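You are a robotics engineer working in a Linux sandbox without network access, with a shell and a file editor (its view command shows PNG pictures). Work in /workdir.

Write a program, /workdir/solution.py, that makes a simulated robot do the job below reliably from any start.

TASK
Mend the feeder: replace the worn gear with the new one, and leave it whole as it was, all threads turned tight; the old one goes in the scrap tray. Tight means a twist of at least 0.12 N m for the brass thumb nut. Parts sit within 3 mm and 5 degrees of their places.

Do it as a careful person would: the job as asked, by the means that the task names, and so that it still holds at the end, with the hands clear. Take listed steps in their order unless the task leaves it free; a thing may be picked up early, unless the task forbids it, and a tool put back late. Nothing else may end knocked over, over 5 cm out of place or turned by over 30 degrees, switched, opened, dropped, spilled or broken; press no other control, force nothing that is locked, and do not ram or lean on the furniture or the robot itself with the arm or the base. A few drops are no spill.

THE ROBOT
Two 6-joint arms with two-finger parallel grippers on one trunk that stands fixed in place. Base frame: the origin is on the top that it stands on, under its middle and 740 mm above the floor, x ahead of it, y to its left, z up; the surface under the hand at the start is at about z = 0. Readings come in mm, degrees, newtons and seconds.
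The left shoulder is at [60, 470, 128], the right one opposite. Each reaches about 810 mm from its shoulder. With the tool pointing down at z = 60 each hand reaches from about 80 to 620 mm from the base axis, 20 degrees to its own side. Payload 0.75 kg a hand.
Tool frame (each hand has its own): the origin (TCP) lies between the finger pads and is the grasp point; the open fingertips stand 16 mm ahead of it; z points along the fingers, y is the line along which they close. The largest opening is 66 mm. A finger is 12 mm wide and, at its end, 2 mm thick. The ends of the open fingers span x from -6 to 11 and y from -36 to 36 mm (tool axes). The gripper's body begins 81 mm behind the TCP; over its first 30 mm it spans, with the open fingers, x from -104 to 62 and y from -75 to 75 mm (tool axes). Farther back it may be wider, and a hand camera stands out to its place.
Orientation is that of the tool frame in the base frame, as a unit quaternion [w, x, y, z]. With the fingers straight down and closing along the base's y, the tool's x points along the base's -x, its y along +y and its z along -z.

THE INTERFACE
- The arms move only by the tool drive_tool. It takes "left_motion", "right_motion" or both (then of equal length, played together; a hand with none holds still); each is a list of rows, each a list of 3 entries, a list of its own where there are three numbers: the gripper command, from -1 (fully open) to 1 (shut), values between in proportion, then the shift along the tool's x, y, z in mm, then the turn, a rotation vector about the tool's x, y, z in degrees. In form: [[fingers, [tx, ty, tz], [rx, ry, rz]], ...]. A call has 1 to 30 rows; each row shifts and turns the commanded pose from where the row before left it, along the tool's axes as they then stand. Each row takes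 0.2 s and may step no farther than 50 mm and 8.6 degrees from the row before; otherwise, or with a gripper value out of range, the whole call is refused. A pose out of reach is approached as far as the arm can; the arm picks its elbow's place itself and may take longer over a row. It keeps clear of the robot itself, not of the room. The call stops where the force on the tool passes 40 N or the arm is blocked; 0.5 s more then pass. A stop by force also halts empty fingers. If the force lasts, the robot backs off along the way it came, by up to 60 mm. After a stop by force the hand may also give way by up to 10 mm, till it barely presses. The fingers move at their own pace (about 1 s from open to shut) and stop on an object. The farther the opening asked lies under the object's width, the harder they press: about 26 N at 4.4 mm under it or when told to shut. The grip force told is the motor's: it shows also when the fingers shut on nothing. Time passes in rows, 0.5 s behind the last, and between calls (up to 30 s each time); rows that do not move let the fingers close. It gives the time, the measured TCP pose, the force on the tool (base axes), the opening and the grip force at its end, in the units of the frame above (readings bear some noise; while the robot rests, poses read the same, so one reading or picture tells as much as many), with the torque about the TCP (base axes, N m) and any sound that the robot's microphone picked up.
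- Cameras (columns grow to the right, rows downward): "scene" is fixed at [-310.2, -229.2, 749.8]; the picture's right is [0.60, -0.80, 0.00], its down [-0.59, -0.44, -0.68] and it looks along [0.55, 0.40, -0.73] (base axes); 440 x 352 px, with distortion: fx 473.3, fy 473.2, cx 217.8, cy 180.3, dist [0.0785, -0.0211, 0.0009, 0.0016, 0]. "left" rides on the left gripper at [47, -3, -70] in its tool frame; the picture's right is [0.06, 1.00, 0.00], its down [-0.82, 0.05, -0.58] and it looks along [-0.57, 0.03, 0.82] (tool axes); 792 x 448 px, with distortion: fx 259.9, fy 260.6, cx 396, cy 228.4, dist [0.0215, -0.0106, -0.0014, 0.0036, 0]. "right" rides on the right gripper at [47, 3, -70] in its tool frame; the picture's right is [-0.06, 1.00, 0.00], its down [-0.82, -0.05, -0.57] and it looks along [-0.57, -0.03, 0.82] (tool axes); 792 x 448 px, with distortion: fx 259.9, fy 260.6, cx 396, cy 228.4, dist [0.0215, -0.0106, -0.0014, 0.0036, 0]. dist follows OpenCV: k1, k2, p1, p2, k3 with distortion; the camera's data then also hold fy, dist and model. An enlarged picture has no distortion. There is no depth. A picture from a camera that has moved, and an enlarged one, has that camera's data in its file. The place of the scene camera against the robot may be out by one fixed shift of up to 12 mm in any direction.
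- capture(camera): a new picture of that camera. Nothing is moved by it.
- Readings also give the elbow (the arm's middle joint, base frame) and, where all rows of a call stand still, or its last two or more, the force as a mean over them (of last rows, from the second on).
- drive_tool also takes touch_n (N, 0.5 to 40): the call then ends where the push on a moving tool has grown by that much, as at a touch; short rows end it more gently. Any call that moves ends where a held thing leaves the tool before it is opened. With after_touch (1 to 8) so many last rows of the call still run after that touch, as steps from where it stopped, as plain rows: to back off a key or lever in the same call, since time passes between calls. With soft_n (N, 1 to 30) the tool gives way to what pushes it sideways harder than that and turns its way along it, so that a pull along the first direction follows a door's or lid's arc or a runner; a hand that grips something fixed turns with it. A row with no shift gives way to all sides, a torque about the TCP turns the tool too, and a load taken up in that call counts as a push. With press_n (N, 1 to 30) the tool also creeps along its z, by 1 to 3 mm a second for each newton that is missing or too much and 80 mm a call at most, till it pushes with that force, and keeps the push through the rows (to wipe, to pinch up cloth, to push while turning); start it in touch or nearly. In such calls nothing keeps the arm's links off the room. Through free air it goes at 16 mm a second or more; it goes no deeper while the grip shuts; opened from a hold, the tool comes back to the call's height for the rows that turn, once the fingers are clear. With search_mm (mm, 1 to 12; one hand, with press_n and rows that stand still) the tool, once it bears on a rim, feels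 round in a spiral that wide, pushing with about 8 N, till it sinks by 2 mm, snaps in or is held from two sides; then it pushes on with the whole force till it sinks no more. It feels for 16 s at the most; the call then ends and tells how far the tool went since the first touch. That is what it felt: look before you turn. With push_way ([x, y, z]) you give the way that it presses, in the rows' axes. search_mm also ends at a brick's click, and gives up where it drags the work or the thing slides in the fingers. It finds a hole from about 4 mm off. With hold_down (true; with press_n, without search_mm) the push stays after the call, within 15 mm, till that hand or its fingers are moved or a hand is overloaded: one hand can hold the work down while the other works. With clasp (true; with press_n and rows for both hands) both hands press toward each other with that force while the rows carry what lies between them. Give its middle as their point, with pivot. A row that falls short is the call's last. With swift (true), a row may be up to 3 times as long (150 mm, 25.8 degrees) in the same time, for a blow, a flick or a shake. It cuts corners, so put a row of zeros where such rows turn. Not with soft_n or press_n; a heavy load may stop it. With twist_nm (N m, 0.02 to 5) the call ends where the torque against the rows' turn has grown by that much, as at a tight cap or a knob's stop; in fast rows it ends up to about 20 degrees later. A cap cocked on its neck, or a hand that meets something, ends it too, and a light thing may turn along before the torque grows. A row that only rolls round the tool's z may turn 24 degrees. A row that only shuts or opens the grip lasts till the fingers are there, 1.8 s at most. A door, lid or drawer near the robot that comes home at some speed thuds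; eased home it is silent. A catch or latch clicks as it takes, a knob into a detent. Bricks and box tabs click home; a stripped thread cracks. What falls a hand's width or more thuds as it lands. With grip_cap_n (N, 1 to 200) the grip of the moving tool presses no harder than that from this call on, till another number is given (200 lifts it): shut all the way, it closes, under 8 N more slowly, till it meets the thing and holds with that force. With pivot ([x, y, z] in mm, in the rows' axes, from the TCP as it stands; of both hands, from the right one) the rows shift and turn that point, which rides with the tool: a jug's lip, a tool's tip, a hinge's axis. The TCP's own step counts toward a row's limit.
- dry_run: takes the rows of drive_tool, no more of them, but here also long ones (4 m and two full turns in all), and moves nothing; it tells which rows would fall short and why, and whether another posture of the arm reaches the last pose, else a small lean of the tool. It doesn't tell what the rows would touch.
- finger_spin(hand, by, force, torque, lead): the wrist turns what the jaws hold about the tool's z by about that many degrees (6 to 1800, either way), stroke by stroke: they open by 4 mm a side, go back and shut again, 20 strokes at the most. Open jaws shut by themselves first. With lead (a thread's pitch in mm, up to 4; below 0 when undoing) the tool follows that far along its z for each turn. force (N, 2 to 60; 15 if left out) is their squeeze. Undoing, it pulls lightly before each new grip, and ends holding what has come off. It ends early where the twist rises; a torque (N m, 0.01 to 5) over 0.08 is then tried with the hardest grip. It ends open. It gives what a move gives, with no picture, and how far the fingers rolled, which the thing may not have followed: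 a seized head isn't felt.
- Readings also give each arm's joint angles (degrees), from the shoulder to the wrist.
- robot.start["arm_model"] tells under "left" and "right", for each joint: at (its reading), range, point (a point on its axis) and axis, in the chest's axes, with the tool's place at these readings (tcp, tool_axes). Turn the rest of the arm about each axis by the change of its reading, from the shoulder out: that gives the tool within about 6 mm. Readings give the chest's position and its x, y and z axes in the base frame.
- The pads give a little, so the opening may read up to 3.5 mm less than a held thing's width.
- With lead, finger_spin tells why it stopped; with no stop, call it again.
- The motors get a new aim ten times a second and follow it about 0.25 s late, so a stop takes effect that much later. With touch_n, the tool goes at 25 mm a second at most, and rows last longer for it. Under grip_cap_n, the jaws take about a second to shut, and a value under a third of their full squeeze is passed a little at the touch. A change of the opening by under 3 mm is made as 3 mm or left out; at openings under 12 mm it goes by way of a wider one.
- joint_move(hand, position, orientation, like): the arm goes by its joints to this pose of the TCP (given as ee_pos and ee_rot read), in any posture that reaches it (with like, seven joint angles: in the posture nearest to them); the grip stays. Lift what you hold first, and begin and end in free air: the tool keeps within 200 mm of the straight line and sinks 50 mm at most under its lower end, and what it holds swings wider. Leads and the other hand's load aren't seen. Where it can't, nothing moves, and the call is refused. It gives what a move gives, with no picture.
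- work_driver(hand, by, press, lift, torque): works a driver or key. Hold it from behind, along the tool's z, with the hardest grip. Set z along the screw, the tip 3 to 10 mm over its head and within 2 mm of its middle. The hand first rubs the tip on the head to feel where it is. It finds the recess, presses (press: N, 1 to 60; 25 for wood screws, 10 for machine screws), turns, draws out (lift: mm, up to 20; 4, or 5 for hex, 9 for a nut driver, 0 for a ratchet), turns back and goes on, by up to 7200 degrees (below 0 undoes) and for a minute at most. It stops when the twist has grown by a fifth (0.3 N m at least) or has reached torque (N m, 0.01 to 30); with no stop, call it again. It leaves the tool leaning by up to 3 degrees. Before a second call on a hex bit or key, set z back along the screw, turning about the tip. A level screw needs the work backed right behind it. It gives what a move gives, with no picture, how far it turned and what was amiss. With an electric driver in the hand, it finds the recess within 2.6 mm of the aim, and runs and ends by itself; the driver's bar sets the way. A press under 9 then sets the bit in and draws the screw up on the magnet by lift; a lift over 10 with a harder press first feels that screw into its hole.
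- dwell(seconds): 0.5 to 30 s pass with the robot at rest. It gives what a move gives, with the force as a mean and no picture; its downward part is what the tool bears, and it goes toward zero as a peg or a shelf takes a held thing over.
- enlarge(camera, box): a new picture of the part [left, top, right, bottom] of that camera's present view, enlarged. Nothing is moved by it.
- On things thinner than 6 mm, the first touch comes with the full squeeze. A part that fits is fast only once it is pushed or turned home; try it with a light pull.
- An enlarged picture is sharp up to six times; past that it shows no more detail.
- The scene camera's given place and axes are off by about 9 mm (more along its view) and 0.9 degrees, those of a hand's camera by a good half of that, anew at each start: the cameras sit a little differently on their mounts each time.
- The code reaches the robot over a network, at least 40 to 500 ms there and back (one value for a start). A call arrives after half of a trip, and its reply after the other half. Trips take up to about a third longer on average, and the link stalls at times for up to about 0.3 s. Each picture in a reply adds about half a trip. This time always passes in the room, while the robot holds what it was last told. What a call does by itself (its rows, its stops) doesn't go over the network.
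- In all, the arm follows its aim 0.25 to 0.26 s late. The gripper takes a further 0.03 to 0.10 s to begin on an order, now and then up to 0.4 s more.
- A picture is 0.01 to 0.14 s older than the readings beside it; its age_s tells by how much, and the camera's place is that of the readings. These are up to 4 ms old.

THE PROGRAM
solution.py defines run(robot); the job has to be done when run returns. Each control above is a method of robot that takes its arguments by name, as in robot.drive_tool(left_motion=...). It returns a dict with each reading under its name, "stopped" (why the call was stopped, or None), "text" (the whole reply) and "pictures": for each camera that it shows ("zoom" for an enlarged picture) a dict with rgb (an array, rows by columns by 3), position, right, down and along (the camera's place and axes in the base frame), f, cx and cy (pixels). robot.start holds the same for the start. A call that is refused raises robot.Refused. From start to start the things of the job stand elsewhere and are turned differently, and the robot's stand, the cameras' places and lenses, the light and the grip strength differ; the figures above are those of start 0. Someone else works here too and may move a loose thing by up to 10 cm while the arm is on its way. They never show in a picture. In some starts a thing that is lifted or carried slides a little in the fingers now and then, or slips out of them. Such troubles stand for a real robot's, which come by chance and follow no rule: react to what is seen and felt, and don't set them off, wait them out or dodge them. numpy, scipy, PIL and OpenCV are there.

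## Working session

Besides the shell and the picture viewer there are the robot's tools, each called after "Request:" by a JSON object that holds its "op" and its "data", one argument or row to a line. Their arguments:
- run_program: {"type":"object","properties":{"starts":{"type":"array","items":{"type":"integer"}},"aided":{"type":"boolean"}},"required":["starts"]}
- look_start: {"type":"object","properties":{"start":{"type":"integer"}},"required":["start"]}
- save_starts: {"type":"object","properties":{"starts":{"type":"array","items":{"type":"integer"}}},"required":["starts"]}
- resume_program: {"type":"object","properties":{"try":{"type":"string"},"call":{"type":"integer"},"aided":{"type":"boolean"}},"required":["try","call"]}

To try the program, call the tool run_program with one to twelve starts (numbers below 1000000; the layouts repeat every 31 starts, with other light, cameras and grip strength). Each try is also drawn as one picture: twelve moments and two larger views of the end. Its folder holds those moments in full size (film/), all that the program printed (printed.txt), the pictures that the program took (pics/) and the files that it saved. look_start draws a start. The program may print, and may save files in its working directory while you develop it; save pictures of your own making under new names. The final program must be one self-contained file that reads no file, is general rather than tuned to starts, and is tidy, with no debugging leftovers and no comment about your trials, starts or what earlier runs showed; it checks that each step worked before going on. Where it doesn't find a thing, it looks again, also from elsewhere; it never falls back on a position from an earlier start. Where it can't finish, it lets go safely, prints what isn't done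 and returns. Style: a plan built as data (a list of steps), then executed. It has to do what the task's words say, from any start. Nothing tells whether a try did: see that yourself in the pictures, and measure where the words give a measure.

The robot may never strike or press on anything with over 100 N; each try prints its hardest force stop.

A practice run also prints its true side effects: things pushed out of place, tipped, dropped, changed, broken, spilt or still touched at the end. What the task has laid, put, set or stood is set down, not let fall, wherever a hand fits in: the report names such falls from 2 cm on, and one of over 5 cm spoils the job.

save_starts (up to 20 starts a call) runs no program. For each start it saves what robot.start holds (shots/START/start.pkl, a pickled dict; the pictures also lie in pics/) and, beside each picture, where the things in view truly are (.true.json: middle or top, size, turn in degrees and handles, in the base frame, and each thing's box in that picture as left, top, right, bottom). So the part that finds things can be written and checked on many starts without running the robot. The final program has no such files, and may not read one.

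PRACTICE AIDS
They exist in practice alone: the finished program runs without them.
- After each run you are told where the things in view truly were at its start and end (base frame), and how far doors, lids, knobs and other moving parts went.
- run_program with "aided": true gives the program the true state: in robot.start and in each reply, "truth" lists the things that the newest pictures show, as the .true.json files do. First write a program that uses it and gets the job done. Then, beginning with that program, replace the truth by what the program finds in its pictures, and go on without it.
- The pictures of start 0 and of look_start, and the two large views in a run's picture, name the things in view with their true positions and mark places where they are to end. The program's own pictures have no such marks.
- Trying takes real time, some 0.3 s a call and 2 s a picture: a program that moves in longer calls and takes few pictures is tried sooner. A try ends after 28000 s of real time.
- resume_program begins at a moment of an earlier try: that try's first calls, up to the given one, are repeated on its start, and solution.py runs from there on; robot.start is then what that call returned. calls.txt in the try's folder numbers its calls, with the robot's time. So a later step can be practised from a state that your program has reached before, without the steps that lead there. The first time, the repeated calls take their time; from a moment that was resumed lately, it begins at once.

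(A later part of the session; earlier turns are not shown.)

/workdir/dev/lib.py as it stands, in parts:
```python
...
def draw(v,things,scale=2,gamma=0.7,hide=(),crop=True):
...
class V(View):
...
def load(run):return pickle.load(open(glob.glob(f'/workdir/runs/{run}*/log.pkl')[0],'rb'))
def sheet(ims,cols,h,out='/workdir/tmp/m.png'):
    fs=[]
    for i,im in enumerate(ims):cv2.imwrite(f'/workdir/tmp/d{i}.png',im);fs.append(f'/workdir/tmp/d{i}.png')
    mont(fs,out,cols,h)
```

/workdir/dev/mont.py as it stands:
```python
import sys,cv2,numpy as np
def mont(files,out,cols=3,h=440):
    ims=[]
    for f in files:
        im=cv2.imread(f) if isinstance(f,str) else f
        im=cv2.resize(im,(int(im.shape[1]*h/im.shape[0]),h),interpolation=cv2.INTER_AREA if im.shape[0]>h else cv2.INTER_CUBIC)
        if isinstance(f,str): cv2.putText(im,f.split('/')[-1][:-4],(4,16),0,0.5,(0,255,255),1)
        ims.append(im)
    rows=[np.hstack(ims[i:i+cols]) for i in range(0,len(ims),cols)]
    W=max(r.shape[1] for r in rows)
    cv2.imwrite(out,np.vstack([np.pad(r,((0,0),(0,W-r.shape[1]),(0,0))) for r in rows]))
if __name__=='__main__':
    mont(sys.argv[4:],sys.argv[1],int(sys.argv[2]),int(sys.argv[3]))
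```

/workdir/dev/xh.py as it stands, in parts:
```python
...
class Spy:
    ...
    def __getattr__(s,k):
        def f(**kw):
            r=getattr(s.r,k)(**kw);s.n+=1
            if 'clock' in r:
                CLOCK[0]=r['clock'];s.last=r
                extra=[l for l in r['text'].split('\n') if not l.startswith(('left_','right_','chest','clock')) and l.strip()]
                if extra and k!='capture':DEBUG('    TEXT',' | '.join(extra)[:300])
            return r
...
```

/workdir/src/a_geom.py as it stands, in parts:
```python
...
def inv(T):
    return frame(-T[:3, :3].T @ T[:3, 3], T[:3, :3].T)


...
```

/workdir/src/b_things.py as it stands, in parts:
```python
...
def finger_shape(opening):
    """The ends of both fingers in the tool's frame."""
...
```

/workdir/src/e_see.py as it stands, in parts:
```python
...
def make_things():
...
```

Request:
{"op": "run_program", "data": {
  "starts": [1,7],
  "aided": true
}}

```text
start 1: the program ran to its end; ended at 273 s after 144 calls; force stops 0; side effects: none; picture: runs/018_start1/film.png
truly, at the start (base frame, mm): filament feeder middle [132.0, -17.0, 46.0], turned -110.0 degrees; new gear middle [99.0, 177.0, 16.0], turned -93.0 degrees; idler lever middle [118.0, -28.0, 68.0], turned -110.0 degrees; feeder cover middle [132.0, -17.0, 89.0], turned -110.0 degrees; brass thumb nut middle [144.0, 16.0, 93.0], turned -110.0 degrees; brass thumb nut middle [119.0, -50.0, 93.0], turned -110.0 degrees; worn gear middle [132.0, -17.0, 65.0], turned -110.0 degrees; scrap tray top [40.0, -172.0, 4.0], turned -102.0 degrees; feeder leaflet middle [322.0, 67.0, 133.0], turned -89.0 degrees; scrap tray middle [40.0, -172.0, 11.0], turned -102.0 degrees; spares board middle [82.0, 224.0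, 8.0], turned -64.0 degrees
truly, at the end (base frame, mm): filament feeder middle [127.0, -21.0, 46.0], turned -105.0 degrees; new gear middle [99.0, 177.0, 16.0], turned -93.0 degrees; idler lever middle [115.0, -33.0, 68.0], turned -105.0 degrees; feeder cover middle [127.0, -21.0, 89.0], turned -105.0 degrees; brass thumb nut middle [136.0, 13.0, 93.0], turned -105.0 degrees; brass thumb nut middle [118.0, -55.0, 98.0], turned 1.0 degrees; worn gear middle [127.0, -21.0, 65.0], turned -105.0 degrees; scrap tray top [40.0, -172.0, 4.0], turned -102.0 degrees; scrap tray middle [40.0, -172.0, 11.0], turned -102.0 degrees; feeder leaflet middle [322.0, 67.0, 133.0], turned -89.0 degrees; spares board middle [82.0, 224.0, 8.0], turned -64.0 degrees
5     TEXT right joints allow a turn about the tool's z of: [20.0, -320.0]
245   feeder 0.00 0.88 [0.06 0.09 0.09 0.01 0.01 0.11] at [139.24 -25.74   0.09] #22
247     TEXT right joints allow a turn about the tool's z of: [20.0, -320.0]
247   grip [ 0.85  0.02 -0.17  0.04  0.01 -0.05] 23.40 90.75
249     TEXT right joints allow a turn about the tool's z of: [210.0, -130.0]
250     TEXT right joints allow a turn about the tool's z of: [210.0, -130.0]
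252     TEXT right joints allow a turn about the tool's z of: [20.0, -320.0]
252   feeder 0.00 0.90 [ 0.03 -0.23  0.02 -0.06  0.01 -0.22] at [138.95 -25.69   0.02] #23
254     TEXT right joints allow a turn about the tool's z of: [20.0, -320.0]
255     TEXT right joints allow a turn about the tool's z of: [20.0, -320.0]
256     TEXT right joints allow a turn about the tool's z of: [20.0, -320.0]
256   grip [-0.01 -0.04 -0.53 -0.06  0.09  0.02] 23.40 91.28
259     TEXT right joints allow a turn about the tool's z of: [210.0, -130.0]
260     TEXT right joints allow a turn about the tool's z of: [210.0, -130.0]
262     TEXT right joints allow a turn about the tool's z of: [20.0, -320.0]
262   feeder 0.00 0.92 [ 0.17  0.09 -0.06 -0.04 -0.05 -0.07] at [139.23 -26.05  -0.06] #24
264     TEXT right joints allow a turn about the tool's z of: [20.0, -320.0]
265     TEXT right joints allow a turn about the tool's z of: [20.0, -320.0]
265   grip [-0.2   0.79 -0.91  0.01 -0.01  0.09] 23.40 91.50
267     TEXT right joints allow a turn about the tool's z of: [210.0, -130.0]
268     TEXT right joints allow a turn about the tool's z of: [210.0, -130.0]
271     TEXT right joints allow a turn about the tool's z of: [20.0, -320.0]
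272     TEXT right joints allow a turn about the tool's z of: [20.0, -320.0]
272   feeder 0.00 0.91 [ 0.93 -0.66 -0.37  0.13  0.01  1.21] at [138.58 -26.49  -0.37] #25
272   first nut 4 0.44 [ 0.67  0.44 -0.3  -0.29  0.24 -0.45] at [125.89 -59.9   91.2 ] #26
Traceback (most recent call last):
  File "solution.py", line 1464, in run
    mark(spy,job,i);action(job,*[job.things[n] for n in names])
                    ~~~~~~^^^^^^^^^^^^^^^^^^^^^^^^^^^^^^^^^^^^^
  File "solution.py", line 1354, in unscrew
    if self.measure_nut(arm, nut) < THREAD - 1.5:
       ~~~~~~~~~~~~~~~~^^^^^^^^^^
  File "solution.py", line 1337, in measure_nut
    self.look_at(arm, nut, 4)
    ~~~~~~~~~~~~^^^^^^^^^^^^^
  File "solution.py", line 1007, in look_at
    raise Lost(thing)
<run_path>.Lost: the first nut is not to be seen

start 7: the program ran to its end; ended at 147 s after 80 calls; force stops 0; side effects: feeder nut1 is still touched; picture: runs/018_start7/film.png
truly, at the start (base frame, mm): filament feeder middle [144.0, -11.0, 46.0], turned 106.0 degrees; new gear middle [132.0, -181.0, 16.0], turned 99.0 degrees; idler lever middle [149.0, 5.0, 68.0], turned 106.0 degrees; feeder cover middle [144.0, -11.0, 89.0], turned 106.0 degrees; brass thumb nut middle [154.0, -45.0, 93.0], turned 106.0 degrees; worn gear middle [144.0, -11.0, 65.0], turned 106.0 degrees; scrap tray top [43.0, 197.0, 4.0], turned 65.0 degrees; scrap tray middle [43.0, 197.0, 11.0], turned 65.0 degrees; spares board middle [95.0, -223.0, 8.0], turned 110.0 degrees
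truly, at the end (base frame, mm): filament feeder middle [140.0, 5.0, 46.0], turned 128.0 degrees; new gear middle [132.0, -181.0, 16.0], turned 99.0 degrees; idler lever middle [138.0, 22.0, 68.0], turned 128.0 degrees; feeder cover middle [140.0, 4.0, 89.0], turned 128.0 degrees; brass thumb nut middle [162.0, -23.0, 93.0], turned 128.0 degrees; brass thumb nut middle [119.0, 32.0, 95.0], turned 16.0 degrees; worn gear middle [140.0, 5.0, 65.0], turned 128.0 degrees; scrap tray top [43.0, 197.0, 4.0], turned 65.0 degrees; scrap tray middle [43.0, 197.0, 11.0], turned 65.0 degrees; spares board middle [95.0, -223.0, 8.0], turned 110.0 degrees; feeder leaflet middle [-170.0, -26.0, 133.0], turned 94.0 degrees
.4   0.82 -0.12  0.1 ] 23.40 86.00
121     TEXT right joints allow a turn about the tool's z of: [250.0, -90.0]
122     TEXT right joints allow a turn about the tool's z of: [250.0, -90.0]
124     TEXT right joints allow a turn about the tool's z of: [20.0, -320.0]
124   feeder 0.00 0.97 [-0.64 -0.05 -0.45  0.04  0.08  0.16] at [145.86 -11.29  -0.45] #14
126     TEXT right joints allow a turn about the tool's z of: [20.0, -320.0]
126     TEXT right joints allow a turn about the tool's z of: [20.0, -320.0]
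127     TEXT right joints allow a turn about the tool's z of: [20.0, -320.0]
128     TEXT right joints allow a turn about the tool's z of: [20.0, -320.0]
129     TEXT right joints allow a turn about the tool's z of: [20.0, -320.0]
129   grip [ 0.02 -0.04  0.95  1.03 -0.13  0.03] 23.40 86.64
132     TEXT right joints allow a turn about the tool's z of: [250.0, -90.0]
133     TEXT right joints allow a turn about the tool's z of: [250.0, -90.0]
135     TEXT right joints allow a turn about the tool's z of: [20.0, -320.0]
135   feeder 0.00 0.97 [ 0.41  0.75 -0.01  0.01 -0.08  0.42] at [145.08 -10.84  -0.01] #15
137     TEXT right joints allow a turn about the tool's z of: [20.0, -320.0]
138     TEXT right joints allow a turn about the tool's z of: [20.0, -320.0]
139     TEXT right joints allow a turn about the tool's z of: [20.0, -320.0]
139   grip [ 0.08 -0.28  1.82  1.06 -0.11  0.37] 23.40 87.28
141     TEXT right joints allow a turn about the tool's z of: [250.0, -90.0]
142     TEXT right joints allow a turn about the tool's z of: [250.0, -90.0]
145     TEXT right joints allow a turn about the tool's z of: [20.0, -320.0]
145   feeder 0.00 0.73 [-1.83 -1.81  1.48 -0.22  1.39 -2.29] at [147.53 -12.33   1.48] #16
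146     TEXT right joints allow a turn about the tool's z of: [20.0, -320.0]
146     settle 1 blocked [-16.73   3.31  -2.4    0.12   0.72   2.84]
147     TEXT right joints allow a turn about the tool's z of: [20.0, -320.0]
147   grip [-16.73   3.31  -2.4    0.12   0.72   2.84] 0.00 87.92
Traceback (most recent call last):
  File "solution.py", line 1464, in run
    mark(spy,job,i);action(job,*[job.things[n] for n in names])
                    ~~~~~~^^^^^^^^^^^^^^^^^^^^^^^^^^^^^^^^^^^^^
  File "solution.py", line 1349, in unscrew
    self.grip_nut(arm, nut, first)
    ~~~~~~~~~~~~~^^^^^^^^^^^^^^^^^
  File "solution.py", line 1327, in grip_nut
    raise Trouble(f"the fingers missed the {nut.name}")
<run_path>.Trouble: the fingers missed the first nut
```

```bash
cd /workdir; sed -i "s/('left_','right_','chest','clock')/('left_','right_','chest','clock','left joints','right joints')/" dev/xh.py; grep -v "joints allow" runs/018_start7/printed.txt | cut -c1-190 | head -60
cat > dev/show.py <<'E'
from lib import *
# usage: show.py run idx... [-h height] [-c cols] [-p] (plain) [-f] (full)
args=sys.argv[2:];h=380;cols=3;plain='-p' in args;full='-f' in args;args=[a for a in args if a not in('-p','-f')]
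if '-h' in args:i=args.index('-h');h=int(args[i+1]);del args[i:i+2]
if '-c' in args:i=args.index('-c');cols=int(args[i+1]);del args[i:i+2]
L=load(sys.argv[1]);TH={t.name:t for t in make_things()};ims=[]
for i in args:
    e=L[int(i)];v=V(e)
    if e['T'] is None or plain:im=(255*(v.rgb/255.)**0.75).astype(np.uint8)[:,:,::-1].copy()
    else:
        hide=[(finger_shape(round(e['w'])),inv(e['cam']))]+[(TH[n].shape,T) for n,T in e['things'].items() if n not in(e['tag'],'scrap tray')]
        im=draw(v,[(TH[e['tag']].shape,e['T'])],hide=hide,crop=not full)
    im=cv2.resize(im,(im.shape[1]*h//im.shape[0],h),interpolation=cv2.INTER_AREA);cv2.putText(im,'#%s %s t%.0f'%(i,e['tag'],e['t']),(4,16),0,.55,(0,255,255),1);ims.append(im)
mont(ims,'/workdir/tmp/m.png',cols,h)
E
python3 dev/show.py 018_start7 13 15 16 -f -c 2; cp tmp/m.png tmp/m1.png; python3 dev/show.py 018_start1 25 26 -f -c 2;  python3 dev/mont.py tmp/m.png 1 760 tmp/m1.png tmp/m.png;  python3 -c "
import cv2;a=cv2.imread('/workdir/tmp/m.png');cv2.imwrite('/workdir/tmp/m.png',cv2.resize(a,None,fx=.6,fy=.6,interpolation=cv2.INTER_AREA))"
```

```text
1 == step 0 survey () call 1
11 calib 0.99 [-1.33 -0.37  2.17 -0.18  0.12 -0.53]
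18 friction [0.12 0.67 0.51 0.14 0.26 0.09]
23 calib 0.99 [-0.81 -0.04  2.61  0.3  -0.09  0.26]
31 friction [0.09 0.57 0.4  0.14 0.21 0.18]
36   overview #0
38   overview #1
40   overview #2
45   overview #3
47   overview #4
50   overview #5
50   sighting feeder 0.95 [149.1   -6.09  -1.33] 101.82
59   feeder 30 0.99 [ 0.   -0.01  0.07 -0.01 -0.   -0.02] at [156.32 -17.02  -3.13] #6
61   feeder 25 0.97 [ 0.01 -0.01  0.1  -0.01 -0.04 -0.02] at [142.05  -8.2    0.11] #7
69   feeder 25 0.97 [ 0.   -0.01  0.03 -0.04 -0.06 -0.01] at [152.21  -9.72   1.61] #8
69   sighting scrap tray 1.00 [ 40.98 195.12  -0.6 ] 61.29
69   sighting scrap tray 0.66 [ 46.94 218.45  -2.88] 151.19
73   scrap tray 30 1.00 [ 1.87 -1.47  0.08  0.18 -0.18 -0.27] at [ 43.17 196.05   0.08] #9
73   sighting new gear 0.99 [ 126.41 -175.2    -3.74] 0.36
73   sighting new gear 0.56 [ 99.36 218.21  -1.71] -0.14
73   sighting new gear 0.54 [182.07  46.21   4.39] 0.02
73   sighting new gear 0.51 [ 53.53 132.22  -4.38] -0.05
73   sighting new gear 0.49 [107.47  34.51   1.61] -0.27
73   sighting new gear 0.48 [153.66  35.33  -5.24] 0.02
100   new gear 30 0.99 [ 5.52 -0.24 -3.04 -1.3   0.31  0.3 ] at [ 131.94 -175.41    0.96] #10
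104 == step 1 unscrew ('first nut',) call 47
110   feeder 25 0.96 [ 0.43  0.03  0.12  0.06 -0.45 -0.02] at [142.67  -8.41   0.06] #11
112   feeder 0 0.97 [ 0.12 -0.3   0.02 -0.04  0.14 -0.02] at [145.69 -10.24   0.03] #12
115   feeder 0.00 0.98 [ 0.52 -0.21  0.55 -0.06 -0.24  0.08] at [145.54  -9.56   0.55] #13
118   grip [-0.46  0.09 -1.4   0.82 -0.12  0.1 ] 23.40 86.00
124   feeder 0.00 0.97 [-0.64 -0.05 -0.45  0.04  0.08  0.16] at [145.86 -11.29  -0.45] #14
129   grip [ 0.02 -0.04  0.95  1.03 -0.13  0.03] 23.40 86.64
135   feeder 0.00 0.97 [ 0.41  0.75 -0.01  0.01 -0.08  0.42] at [145.08 -10.84  -0.01] #15
139   grip [ 0.08 -0.28  1.82  1.06 -0.11  0.37] 23.40 87.28
145   feeder 0.00 0.73 [-1.83 -1.81  1.48 -0.22  1.39 -2.29] at [147.53 -12.33   1.48] #16
146     settle 1 blocked [-16.73   3.31  -2.4    0.12   0.72   2.84]
147   grip [-16.73   3.31  -2.4    0.12   0.72   2.84] 0.00 87.92
Traceback (most recent call last):
  File "solution.py", line 1464, in run
    mark(spy,job,i);action(job,*[job.things[n] for n in names])
                    ~~~~~~^^^^^^^^^^^^^^^^^^^^^^^^^^^^^^^^^^^^^
  File "solution.py", line 1349, in unscrew
    self.grip_nut(arm, nut, first)
    ~~~~~~~~~~~~~^^^^^^^^^^^^^^^^^
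  File "solution.py", line 1327, in grip_nut
    raise Trouble(f"the fingers missed the {nut.name}")
<run_path>.Trouble: the fingers missed the first nut
```

View /workdir/tmp/m.png

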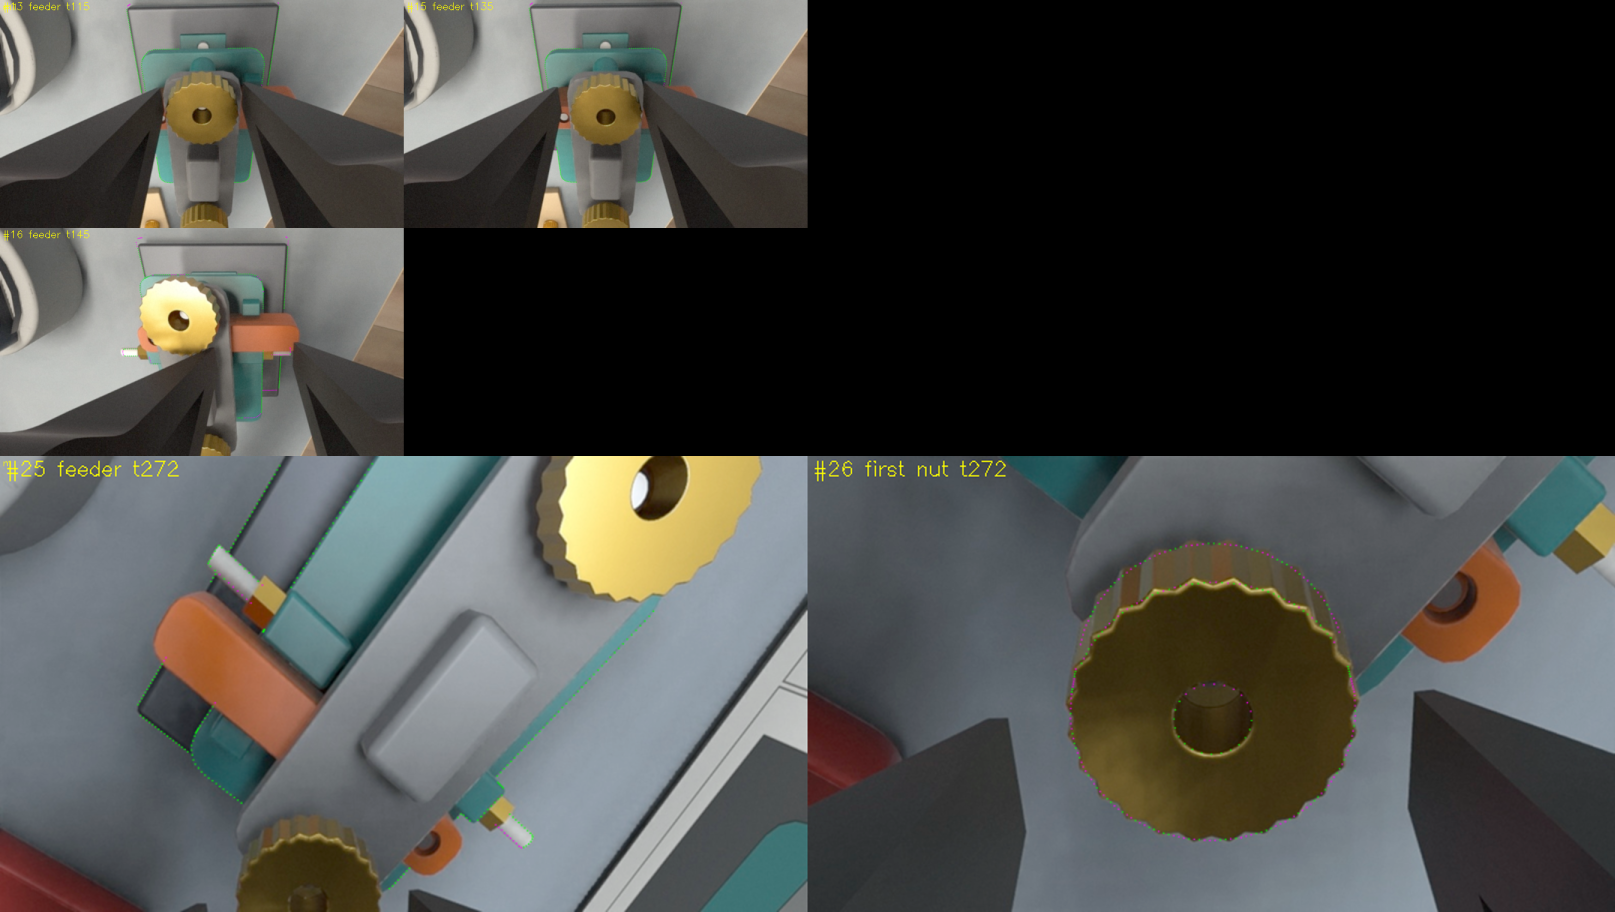

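```bash
cd /workdir; sed -n 66,82p runs/018_start7/calls.txt | cut -c1-220; grep -v "joints allow" runs/018_start1/printed.txt | cut -c1-170 | sed -n 4,60p; ls runs/018_start7/film
```

```text
66 128.4 s drive_tool
67 129.3 s drive_tool
68 131.9 s drive_tool
69 132.9 s drive_tool
70 135.4 s drive_tool
71 135.5 s enlarge
72 136.6 s drive_tool
73 137.6 s drive_tool
74 138.6 s drive_tool
75 141.1 s drive_tool
76 142.1 s drive_tool
77 144.7 s drive_tool
78 144.7 s enlarge
79 145.8 s drive_tool
80 146.8 s drive_tool
20 calib 0.52 [-6.66 -3.3   2.2   0.26  0.04 -0.05]
30 calib 1.00 [-8.7  -4.48  6.9   0.36 -0.01  0.4 ]
38 friction [0.15 0.48 0.35 0.07 0.22 0.14]
48 calib 0.99 [ 2.37 -1.84  0.46 -0.16  0.17  0.48]
56 friction [0.06 0.7  0.48 0.21 0.33 0.1 ]
62   overview #0
64   overview #1
66   overview #2
72   overview #3
74   overview #4
77   overview #5
77   sighting feeder 0.77 [131.14 -31.13  -7.75] -114.72
102   feeder 30 0.96 [ 0.01 -0.01  0.02 -0.01 -0.07  0.03] at [122.22 -16.93  -0.11] #6
104   feeder 25 0.95 [ 0.01 -0.   -0.05  0.01 -0.08 -0.  ] at [137.89 -21.85   0.51] #7
113   feeder 25 0.98 [-0.02 -0.03  0.05 -0.04 -0.17 -0.09] at [138.43 -12.03   0.02] #8
113   sighting scrap tray 0.94 [  49.34 -178.34   -1.97] 72.81
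122   scrap tray 30 1.00 [ 1.82  4.93 -0.69 -0.01  0.21 -0.18] at [  45.16 -175.15   -0.69] #9
122   sighting new gear 1.00 [107.89 182.02  -5.16] 0.97
122   sighting new gear 0.75 [325.32 138.65  -1.25] 0.06
122   sighting new gear 0.71 [ 344.79 -151.31    0.9 ] 0.09
122   sighting new gear 0.60 [310.36 182.06  -0.06] -0.23
122   sighting new gear 0.60 [268.53 196.02   2.88] -0.11
122   sighting new gear 0.57 [295.14 229.13   1.1 ] -0.22
122   sighting new gear 0.47 [347.16 -86.81   3.23] -0.03
122   sighting new gear 0.47 [347.54 157.38   1.63] -0.11
122   sighting new gear 0.47 [306.03 -34.63  -8.24] -0.10
149   new gear 30 1.00 [-8.54 -8.15 -1.48  1.03 -0.17  0.13] at [ 99.5  173.73   2.52] #10
152 == step 1 unscrew ('first nut',) call 56
160   feeder 25 0.87 [ 0.04  0.03 -0.07  0.01 -0.11 -0.07] at [141.05 -24.4   -0.19] #11
162   feeder 0 0.86 [-0.36  0.68 -0.19  0.1  -0.18  0.07] at [143.6  -24.29  -0.17] #12
165   feeder 0.00 0.84 [ 0.13  0.12  0.22  0.19 -0.14 -0.16] at [144.37 -23.69   0.22] #13
170   grip [ 0.35 -0.5   1.49  0.96 -0.26  0.05] 23.50 86.00
176   feeder 0.00 0.79 [ 0.47 -0.57  0.1  -0.18  0.11  0.7 ] at [143.22 -22.75   0.11] #14
179   grip [ 0.55  0.17  1.59  0.67 -0.27  0.38] 23.50 86.53
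185   feeder 0.00 0.83 [ 1.55 -1.2  -0.02  0.1   0.05  1.84] at [141.97 -24.43  -0.02] #15
188   grip [-0.38  0.39  1.05  1.09 -0.39  0.19] 23.20 87.06
193   feeder 0.00 0.88 [ 0.32  0.62 -0.01  0.2  -0.04  0.25] at [141.91 -25.09  -0.01] #16
197   grip [ 0.12 -0.51  0.43  0.85 -0.08  0.2 ] 23.40 87.58
202   feeder 0.00 0.86 [ 0.41 -0.35 -0.12 -0.11  0.04  0.01] at [140.59 -24.73  -0.11] #17
207   grip [-0.35 -0.67  0.44  0.78 -0.32  0.12] 23.40 88.11
213   feeder 0.00 0.86 [ 0.64 -0.86  0.53  0.11  0.    1.67] at [139.86 -25.39   0.52] #18
214   grip [ 0.07 -0.07  1.41  1.05 -0.46 -0.37] 23.40 88.64
220   feeder 0.00 0.89 [ 0.66  0.05 -0.39  0.   -0.06 -0.01] at [139.19 -25.8   -0.38] #19
221   grip [-0.09 -0.74  1.2   0.87 -0.5  -0.25] 23.50 89.17
227   feeder 0.00 0.89 [ 0.19 -0.17 -0.09  0.   -0.02  0.25] at [139.01 -25.61  -0.09] #20
229   grip [-0.41  0.07  1.34  1.04 -0.44 -0.31] 23.20 89.69
235   feeder 0.00 0.89 [-0.15  0.03  0.05 -0.03  0.04 -0.15] at [139.11 -25.37   0.04] #21
240   grip [ 0.04  0.02 -0.1   0.32  0.1   0.09] 23.40 90.22
245   feeder 0.00 0.88 [0.06 0.09 0.09 0.01 0.01 0.11] at [139.24 -25.74   0.09] #22
247   grip [ 0.85  0.02 -0.17  0.04  0.01 -0.05] 23.40 90.75
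252   feeder 0.00 0.90 [ 0.03 -0.23  0.02 -0.06  0.01 -0.22] at [138.95 -25.69   0.02] #23
256   grip [-0.01 -0.04 -0.53 -0.06  0.09  0.02] 23.40 91.28
262   feeder 0.00 0.92 [ 0.17  0.09 -0.06 -0.04 -0.05 -0.07] at [139.23 -26.05  -0.06] #24
265   grip [-0.2   0.79 -0.91  0.01 -0.01  0.09] 23.40 91.50
272   feeder 0.00 0.91 [ 0.93 -0.66 -0.37  0.13  0.01  1.21] at [138.58 -26.49  -0.37] #25
272   first nut 4 0.44 [ 0.67  0.44 -0.3  -0.29  0.24 -0.45] at [125.89 -59.9   91.2 ] #26
Traceback (most recent call last):
00_0s.png
01_11s.png
02_17s.png
03_29s.png
04_43s.png
05_59s.png
06_66s.png
07_97s.png
08_110s.png
09_124s.png
10_132s.png
11_147s.png
```

View /workdir/runs/018_start7/film.png

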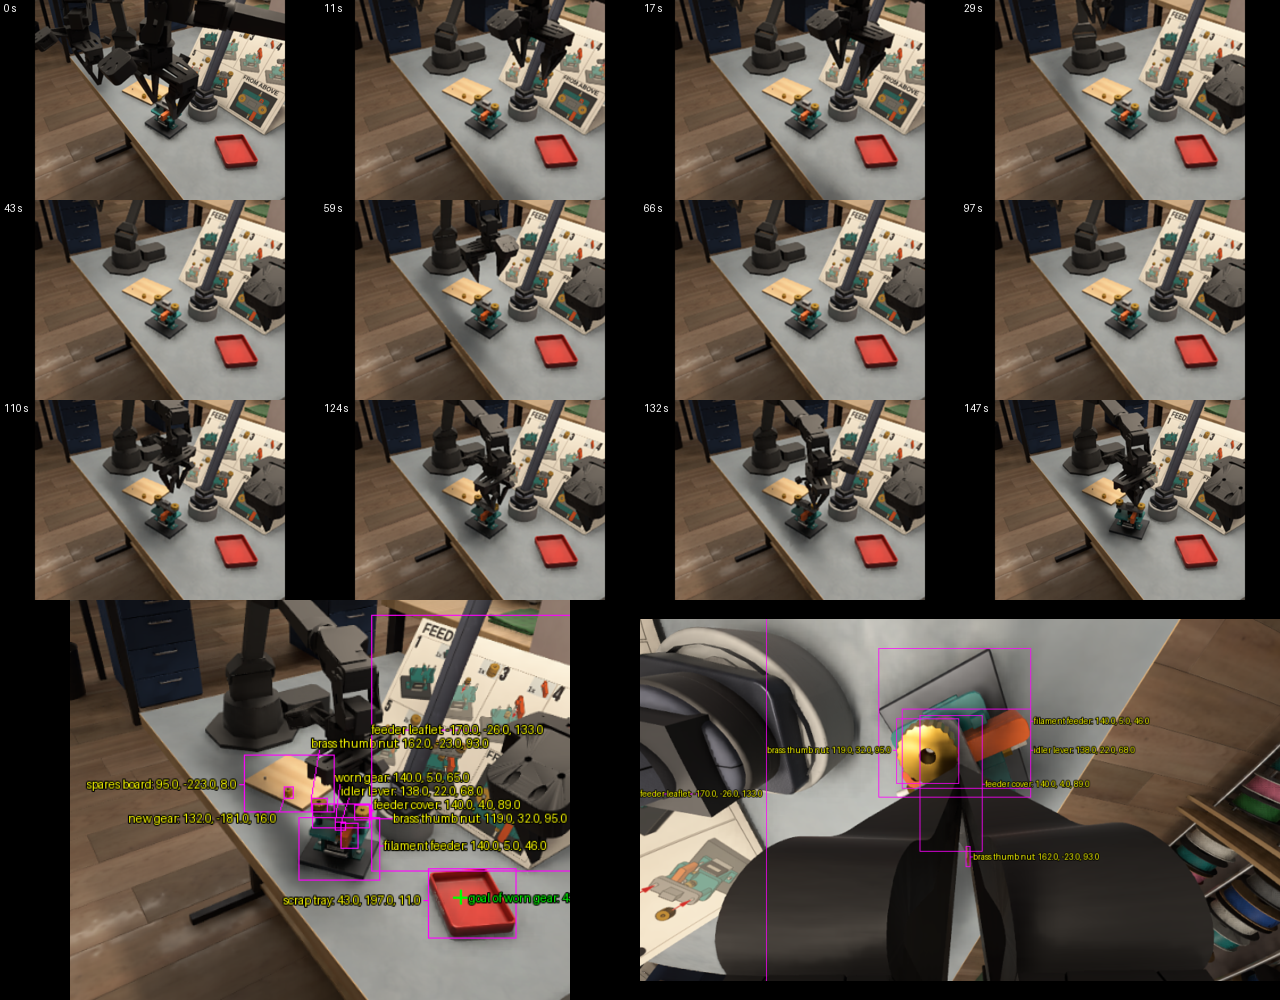

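```bash
cd /workdir; cat > solution.py <<'E'
import numpy as np
def run(robot):
    def p(r,t):print(t,r['clock'],r['right_ee_pos'],r['right_joint angles'],r['right_force'],r['right_wrist_torque'],r['right_grip_width'],r['stopped'])
    p(robot.start,'start')
    p(robot.drive_tool(right_motion=[[1,[0,0,0],[0,0,-23]]]*10),'roll')
    g=1-2*30/66
    p(robot.drive_tool(right_motion=[[g,[0,0,0],[0,0,0]]],grip_cap_n=200),'open')
    r=robot.drive_tool(right_motion=[[g,[0,0,0],[0,0,23]]]*10);p(r,'back');print(r['text'])
    for k in range(2):
      for i in range(5):p(robot.drive_tool(right_motion=[[g,[0,0,0],[0,0,23*(2*k-1)]]]*2),'part')
E
```

```text
(no output)
```

Request:
{"op": "resume_program", "data": {
  "try": "018_start7",
  "call": 74,
  "aided": true
}}

```text
start 7: the program ran to its end; ended at 154 s after 13 calls; force stops 0; side effects: feeder cover is still touched; picture: runs/019_start7/film.png
truly, at the start (base frame, mm): filament feeder middle [144.0, -11.0, 46.0], turned 106.0 degrees; new gear middle [132.0, -181.0, 16.0], turned 99.0 degrees; idler lever middle [149.0, 5.0, 68.0], turned 106.0 degrees; feeder cover middle [144.0, -11.0, 89.0], turned 106.0 degrees; brass thumb nut middle [154.0, -45.0, 93.0], turned 106.0 degrees; worn gear middle [144.0, -11.0, 65.0], turned 106.0 degrees; scrap tray top [43.0, 197.0, 4.0], turned 65.0 degrees; scrap tray middle [43.0, 197.0, 11.0], turned 65.0 degrees; spares board middle [95.0, -223.0, 8.0], turned 110.0 degrees
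truly, at the end (base frame, mm): filament feeder middle [111.0, 14.0, 46.0], turned 84.0 degrees; new gear middle [132.0, -181.0, 16.0], turned 99.0 degrees; idler lever middle [121.0, 27.0, 68.0], turned 82.0 degrees; feeder cover middle [110.0, 14.0, 89.0], turned 84.0 degrees; brass thumb nut middle [114.0, 48.0, 95.0], turned 158.0 degrees; scrap tray top [43.0, 197.0, 4.0], turned 65.0 degrees; scrap tray middle [43.0, 197.0, 11.0], turned 65.0 degrees; spares board middle [95.0, -223.0, 8.0], turned 110.0 degrees; feeder leaflet middle [-170.0, -26.0, 133.0], turned 94.0 degrees
start 138.6 [139.3, 18.9, 105.4] [81.5, 31.1, 0.0, 68.4, -1.7, 82.4, 150.2] [1.0, 9.4, 0.8] [-0.17, 0.08, -0.03] 23.4 None
roll 141.1 [137.0, 20.2, 106.0] [81.7, 31.0, 0.0, 68.5, -1.6, 82.0, -79.8] [-0.2, 8.8, -0.3] [0.25, -0.15, 0.0] 23.4 None
open 142.1 [138.7, 18.7, 104.7] [81.5, 30.9, 0.0, 68.7, -1.6, 82.0, -79.9] [1.0, 16.6, 1.4] [-0.24, 0.05, -0.01] 30.0 None
back 144.7 [169.7, 11.2, 109.2] [78.4, 30.6, 0.0, 68.5, -3.0, 82.8, 148.3] [9.0, 3.5, 2.0] [0.05, 0.1, 0.16] 29.6 None
clock: 144.7
left_ee_pos: [200.3, 403.6, 301.8]
left_ee_rot: [0.003, -0.003, 1.0, 0.003]
left_force: [0.1, -0.3, -0.6]
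left_wrist_torque: [0.01, 0.0, 0.01]
left_grip_width: 65.9
left_grip_force: 0.0
left_joint angles: [25.8, -36.2, 0.0, 107.5, -0.5, 108.6, 26.0]
left_elbow: [-55.9, 525.9, 405.0]
right_ee_pos: [169.7, 11.2, 109.2]
right_ee_rot: [0.03, 0.57, 0.821, -0.005]
right_force: [9.0, 3.5, 2.0]
right_wrist_torque: [0.05, 0.1, 0.16]
right_grip_width: 29.6
right_grip_force: 0.1
right_joint angles: [78.4, 30.6, 0.0, 68.5, -3.0, 82.8, 148.3]
right_elbow: [101.0, -270.1, 355.9]
right joints allow a turn about the tool's z of: [20.0, -320.0]
chest position: [-0.0, -0.0, 128.0]
chest axes: [[1.0, 0.0, 0.0], [0.0, 1.0, 0.0], [0.0, 0.0, 1.0]]
part 145.6 [151.8, 18.7, 109.9] [80.2, 30.6, 0.0, 68.4, -2.2, 81.9, 104.3] [4.5, 10.9, 1.8] [-0.07, -0.15, 0.02] 29.6 None
part 146.6 [137.0, 20.6, 109.6] [81.6, 30.6, 0.0, 68.4, -1.4, 82.1, 58.6] [0.2, 2.1, -2.1] [0.33, -0.02, 0.02] 30.0 None
part 147.6 [129.3, 22.7, 109.8] [82.4, 30.5, 0.0, 68.4, -1.0, 81.8, 12.9] [-1.6, 11.0, 1.7] [0.33, 0.06, -0.04] 31.2 None
part 148.5 [126.7, 21.0, 109.6] [82.7, 30.5, 0.0, 68.4, -1.2, 82.4, -33.5] [-2.5, 7.5, 1.4] [0.1, -0.09, 0.02] 30.8 None
part 149.5 [132.1, 19.0, 108.7] [82.2, 30.5, 0.0, 68.7, -1.4, 82.4, -78.9] [-2.1, 3.3, -0.3] [-0.03, 0.01, -0.08] 30.4 None
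part 150.6 [135.9, 16.2, 109.0] [81.8, 30.5, 0.0, 68.8, -1.7, 83.0, -35.0] [-1.4, -3.9, 3.0] [0.1, 0.11, 0.1] 31.2 None
part 151.5 [129.4, 16.2, 109.8] [82.4, 30.3, 0.0, 68.8, -1.1, 83.2, 10.5] [-3.5, -2.2, 5.1] [0.05, 0.04, 0.22] 30.4 None
part 152.5 [123.1, 17.5, 111.0] [83.1, 30.2, 0.0, 68.8, -1.0, 83.1, 56.6] [-4.2, 2.1, 5.0] [-0.09, 0.11, 0.11] 29.6 None
part 153.4 [141.4, 17.4, 110.5] [81.2, 30.2, 0.0, 68.9, -1.7, 82.2, 103.8] [1.0, 3.8, 1.4] [-0.13, 0.02, -0.01] 30.4 None
part 154.4 [142.6, 16.7, 110.3] [81.1, 30.2, 0.0, 68.9, -1.8, 82.4, 149.6] [-0.9, -5.9, -2.1] [0.21, -0.05, -0.01] 30.4 None
```

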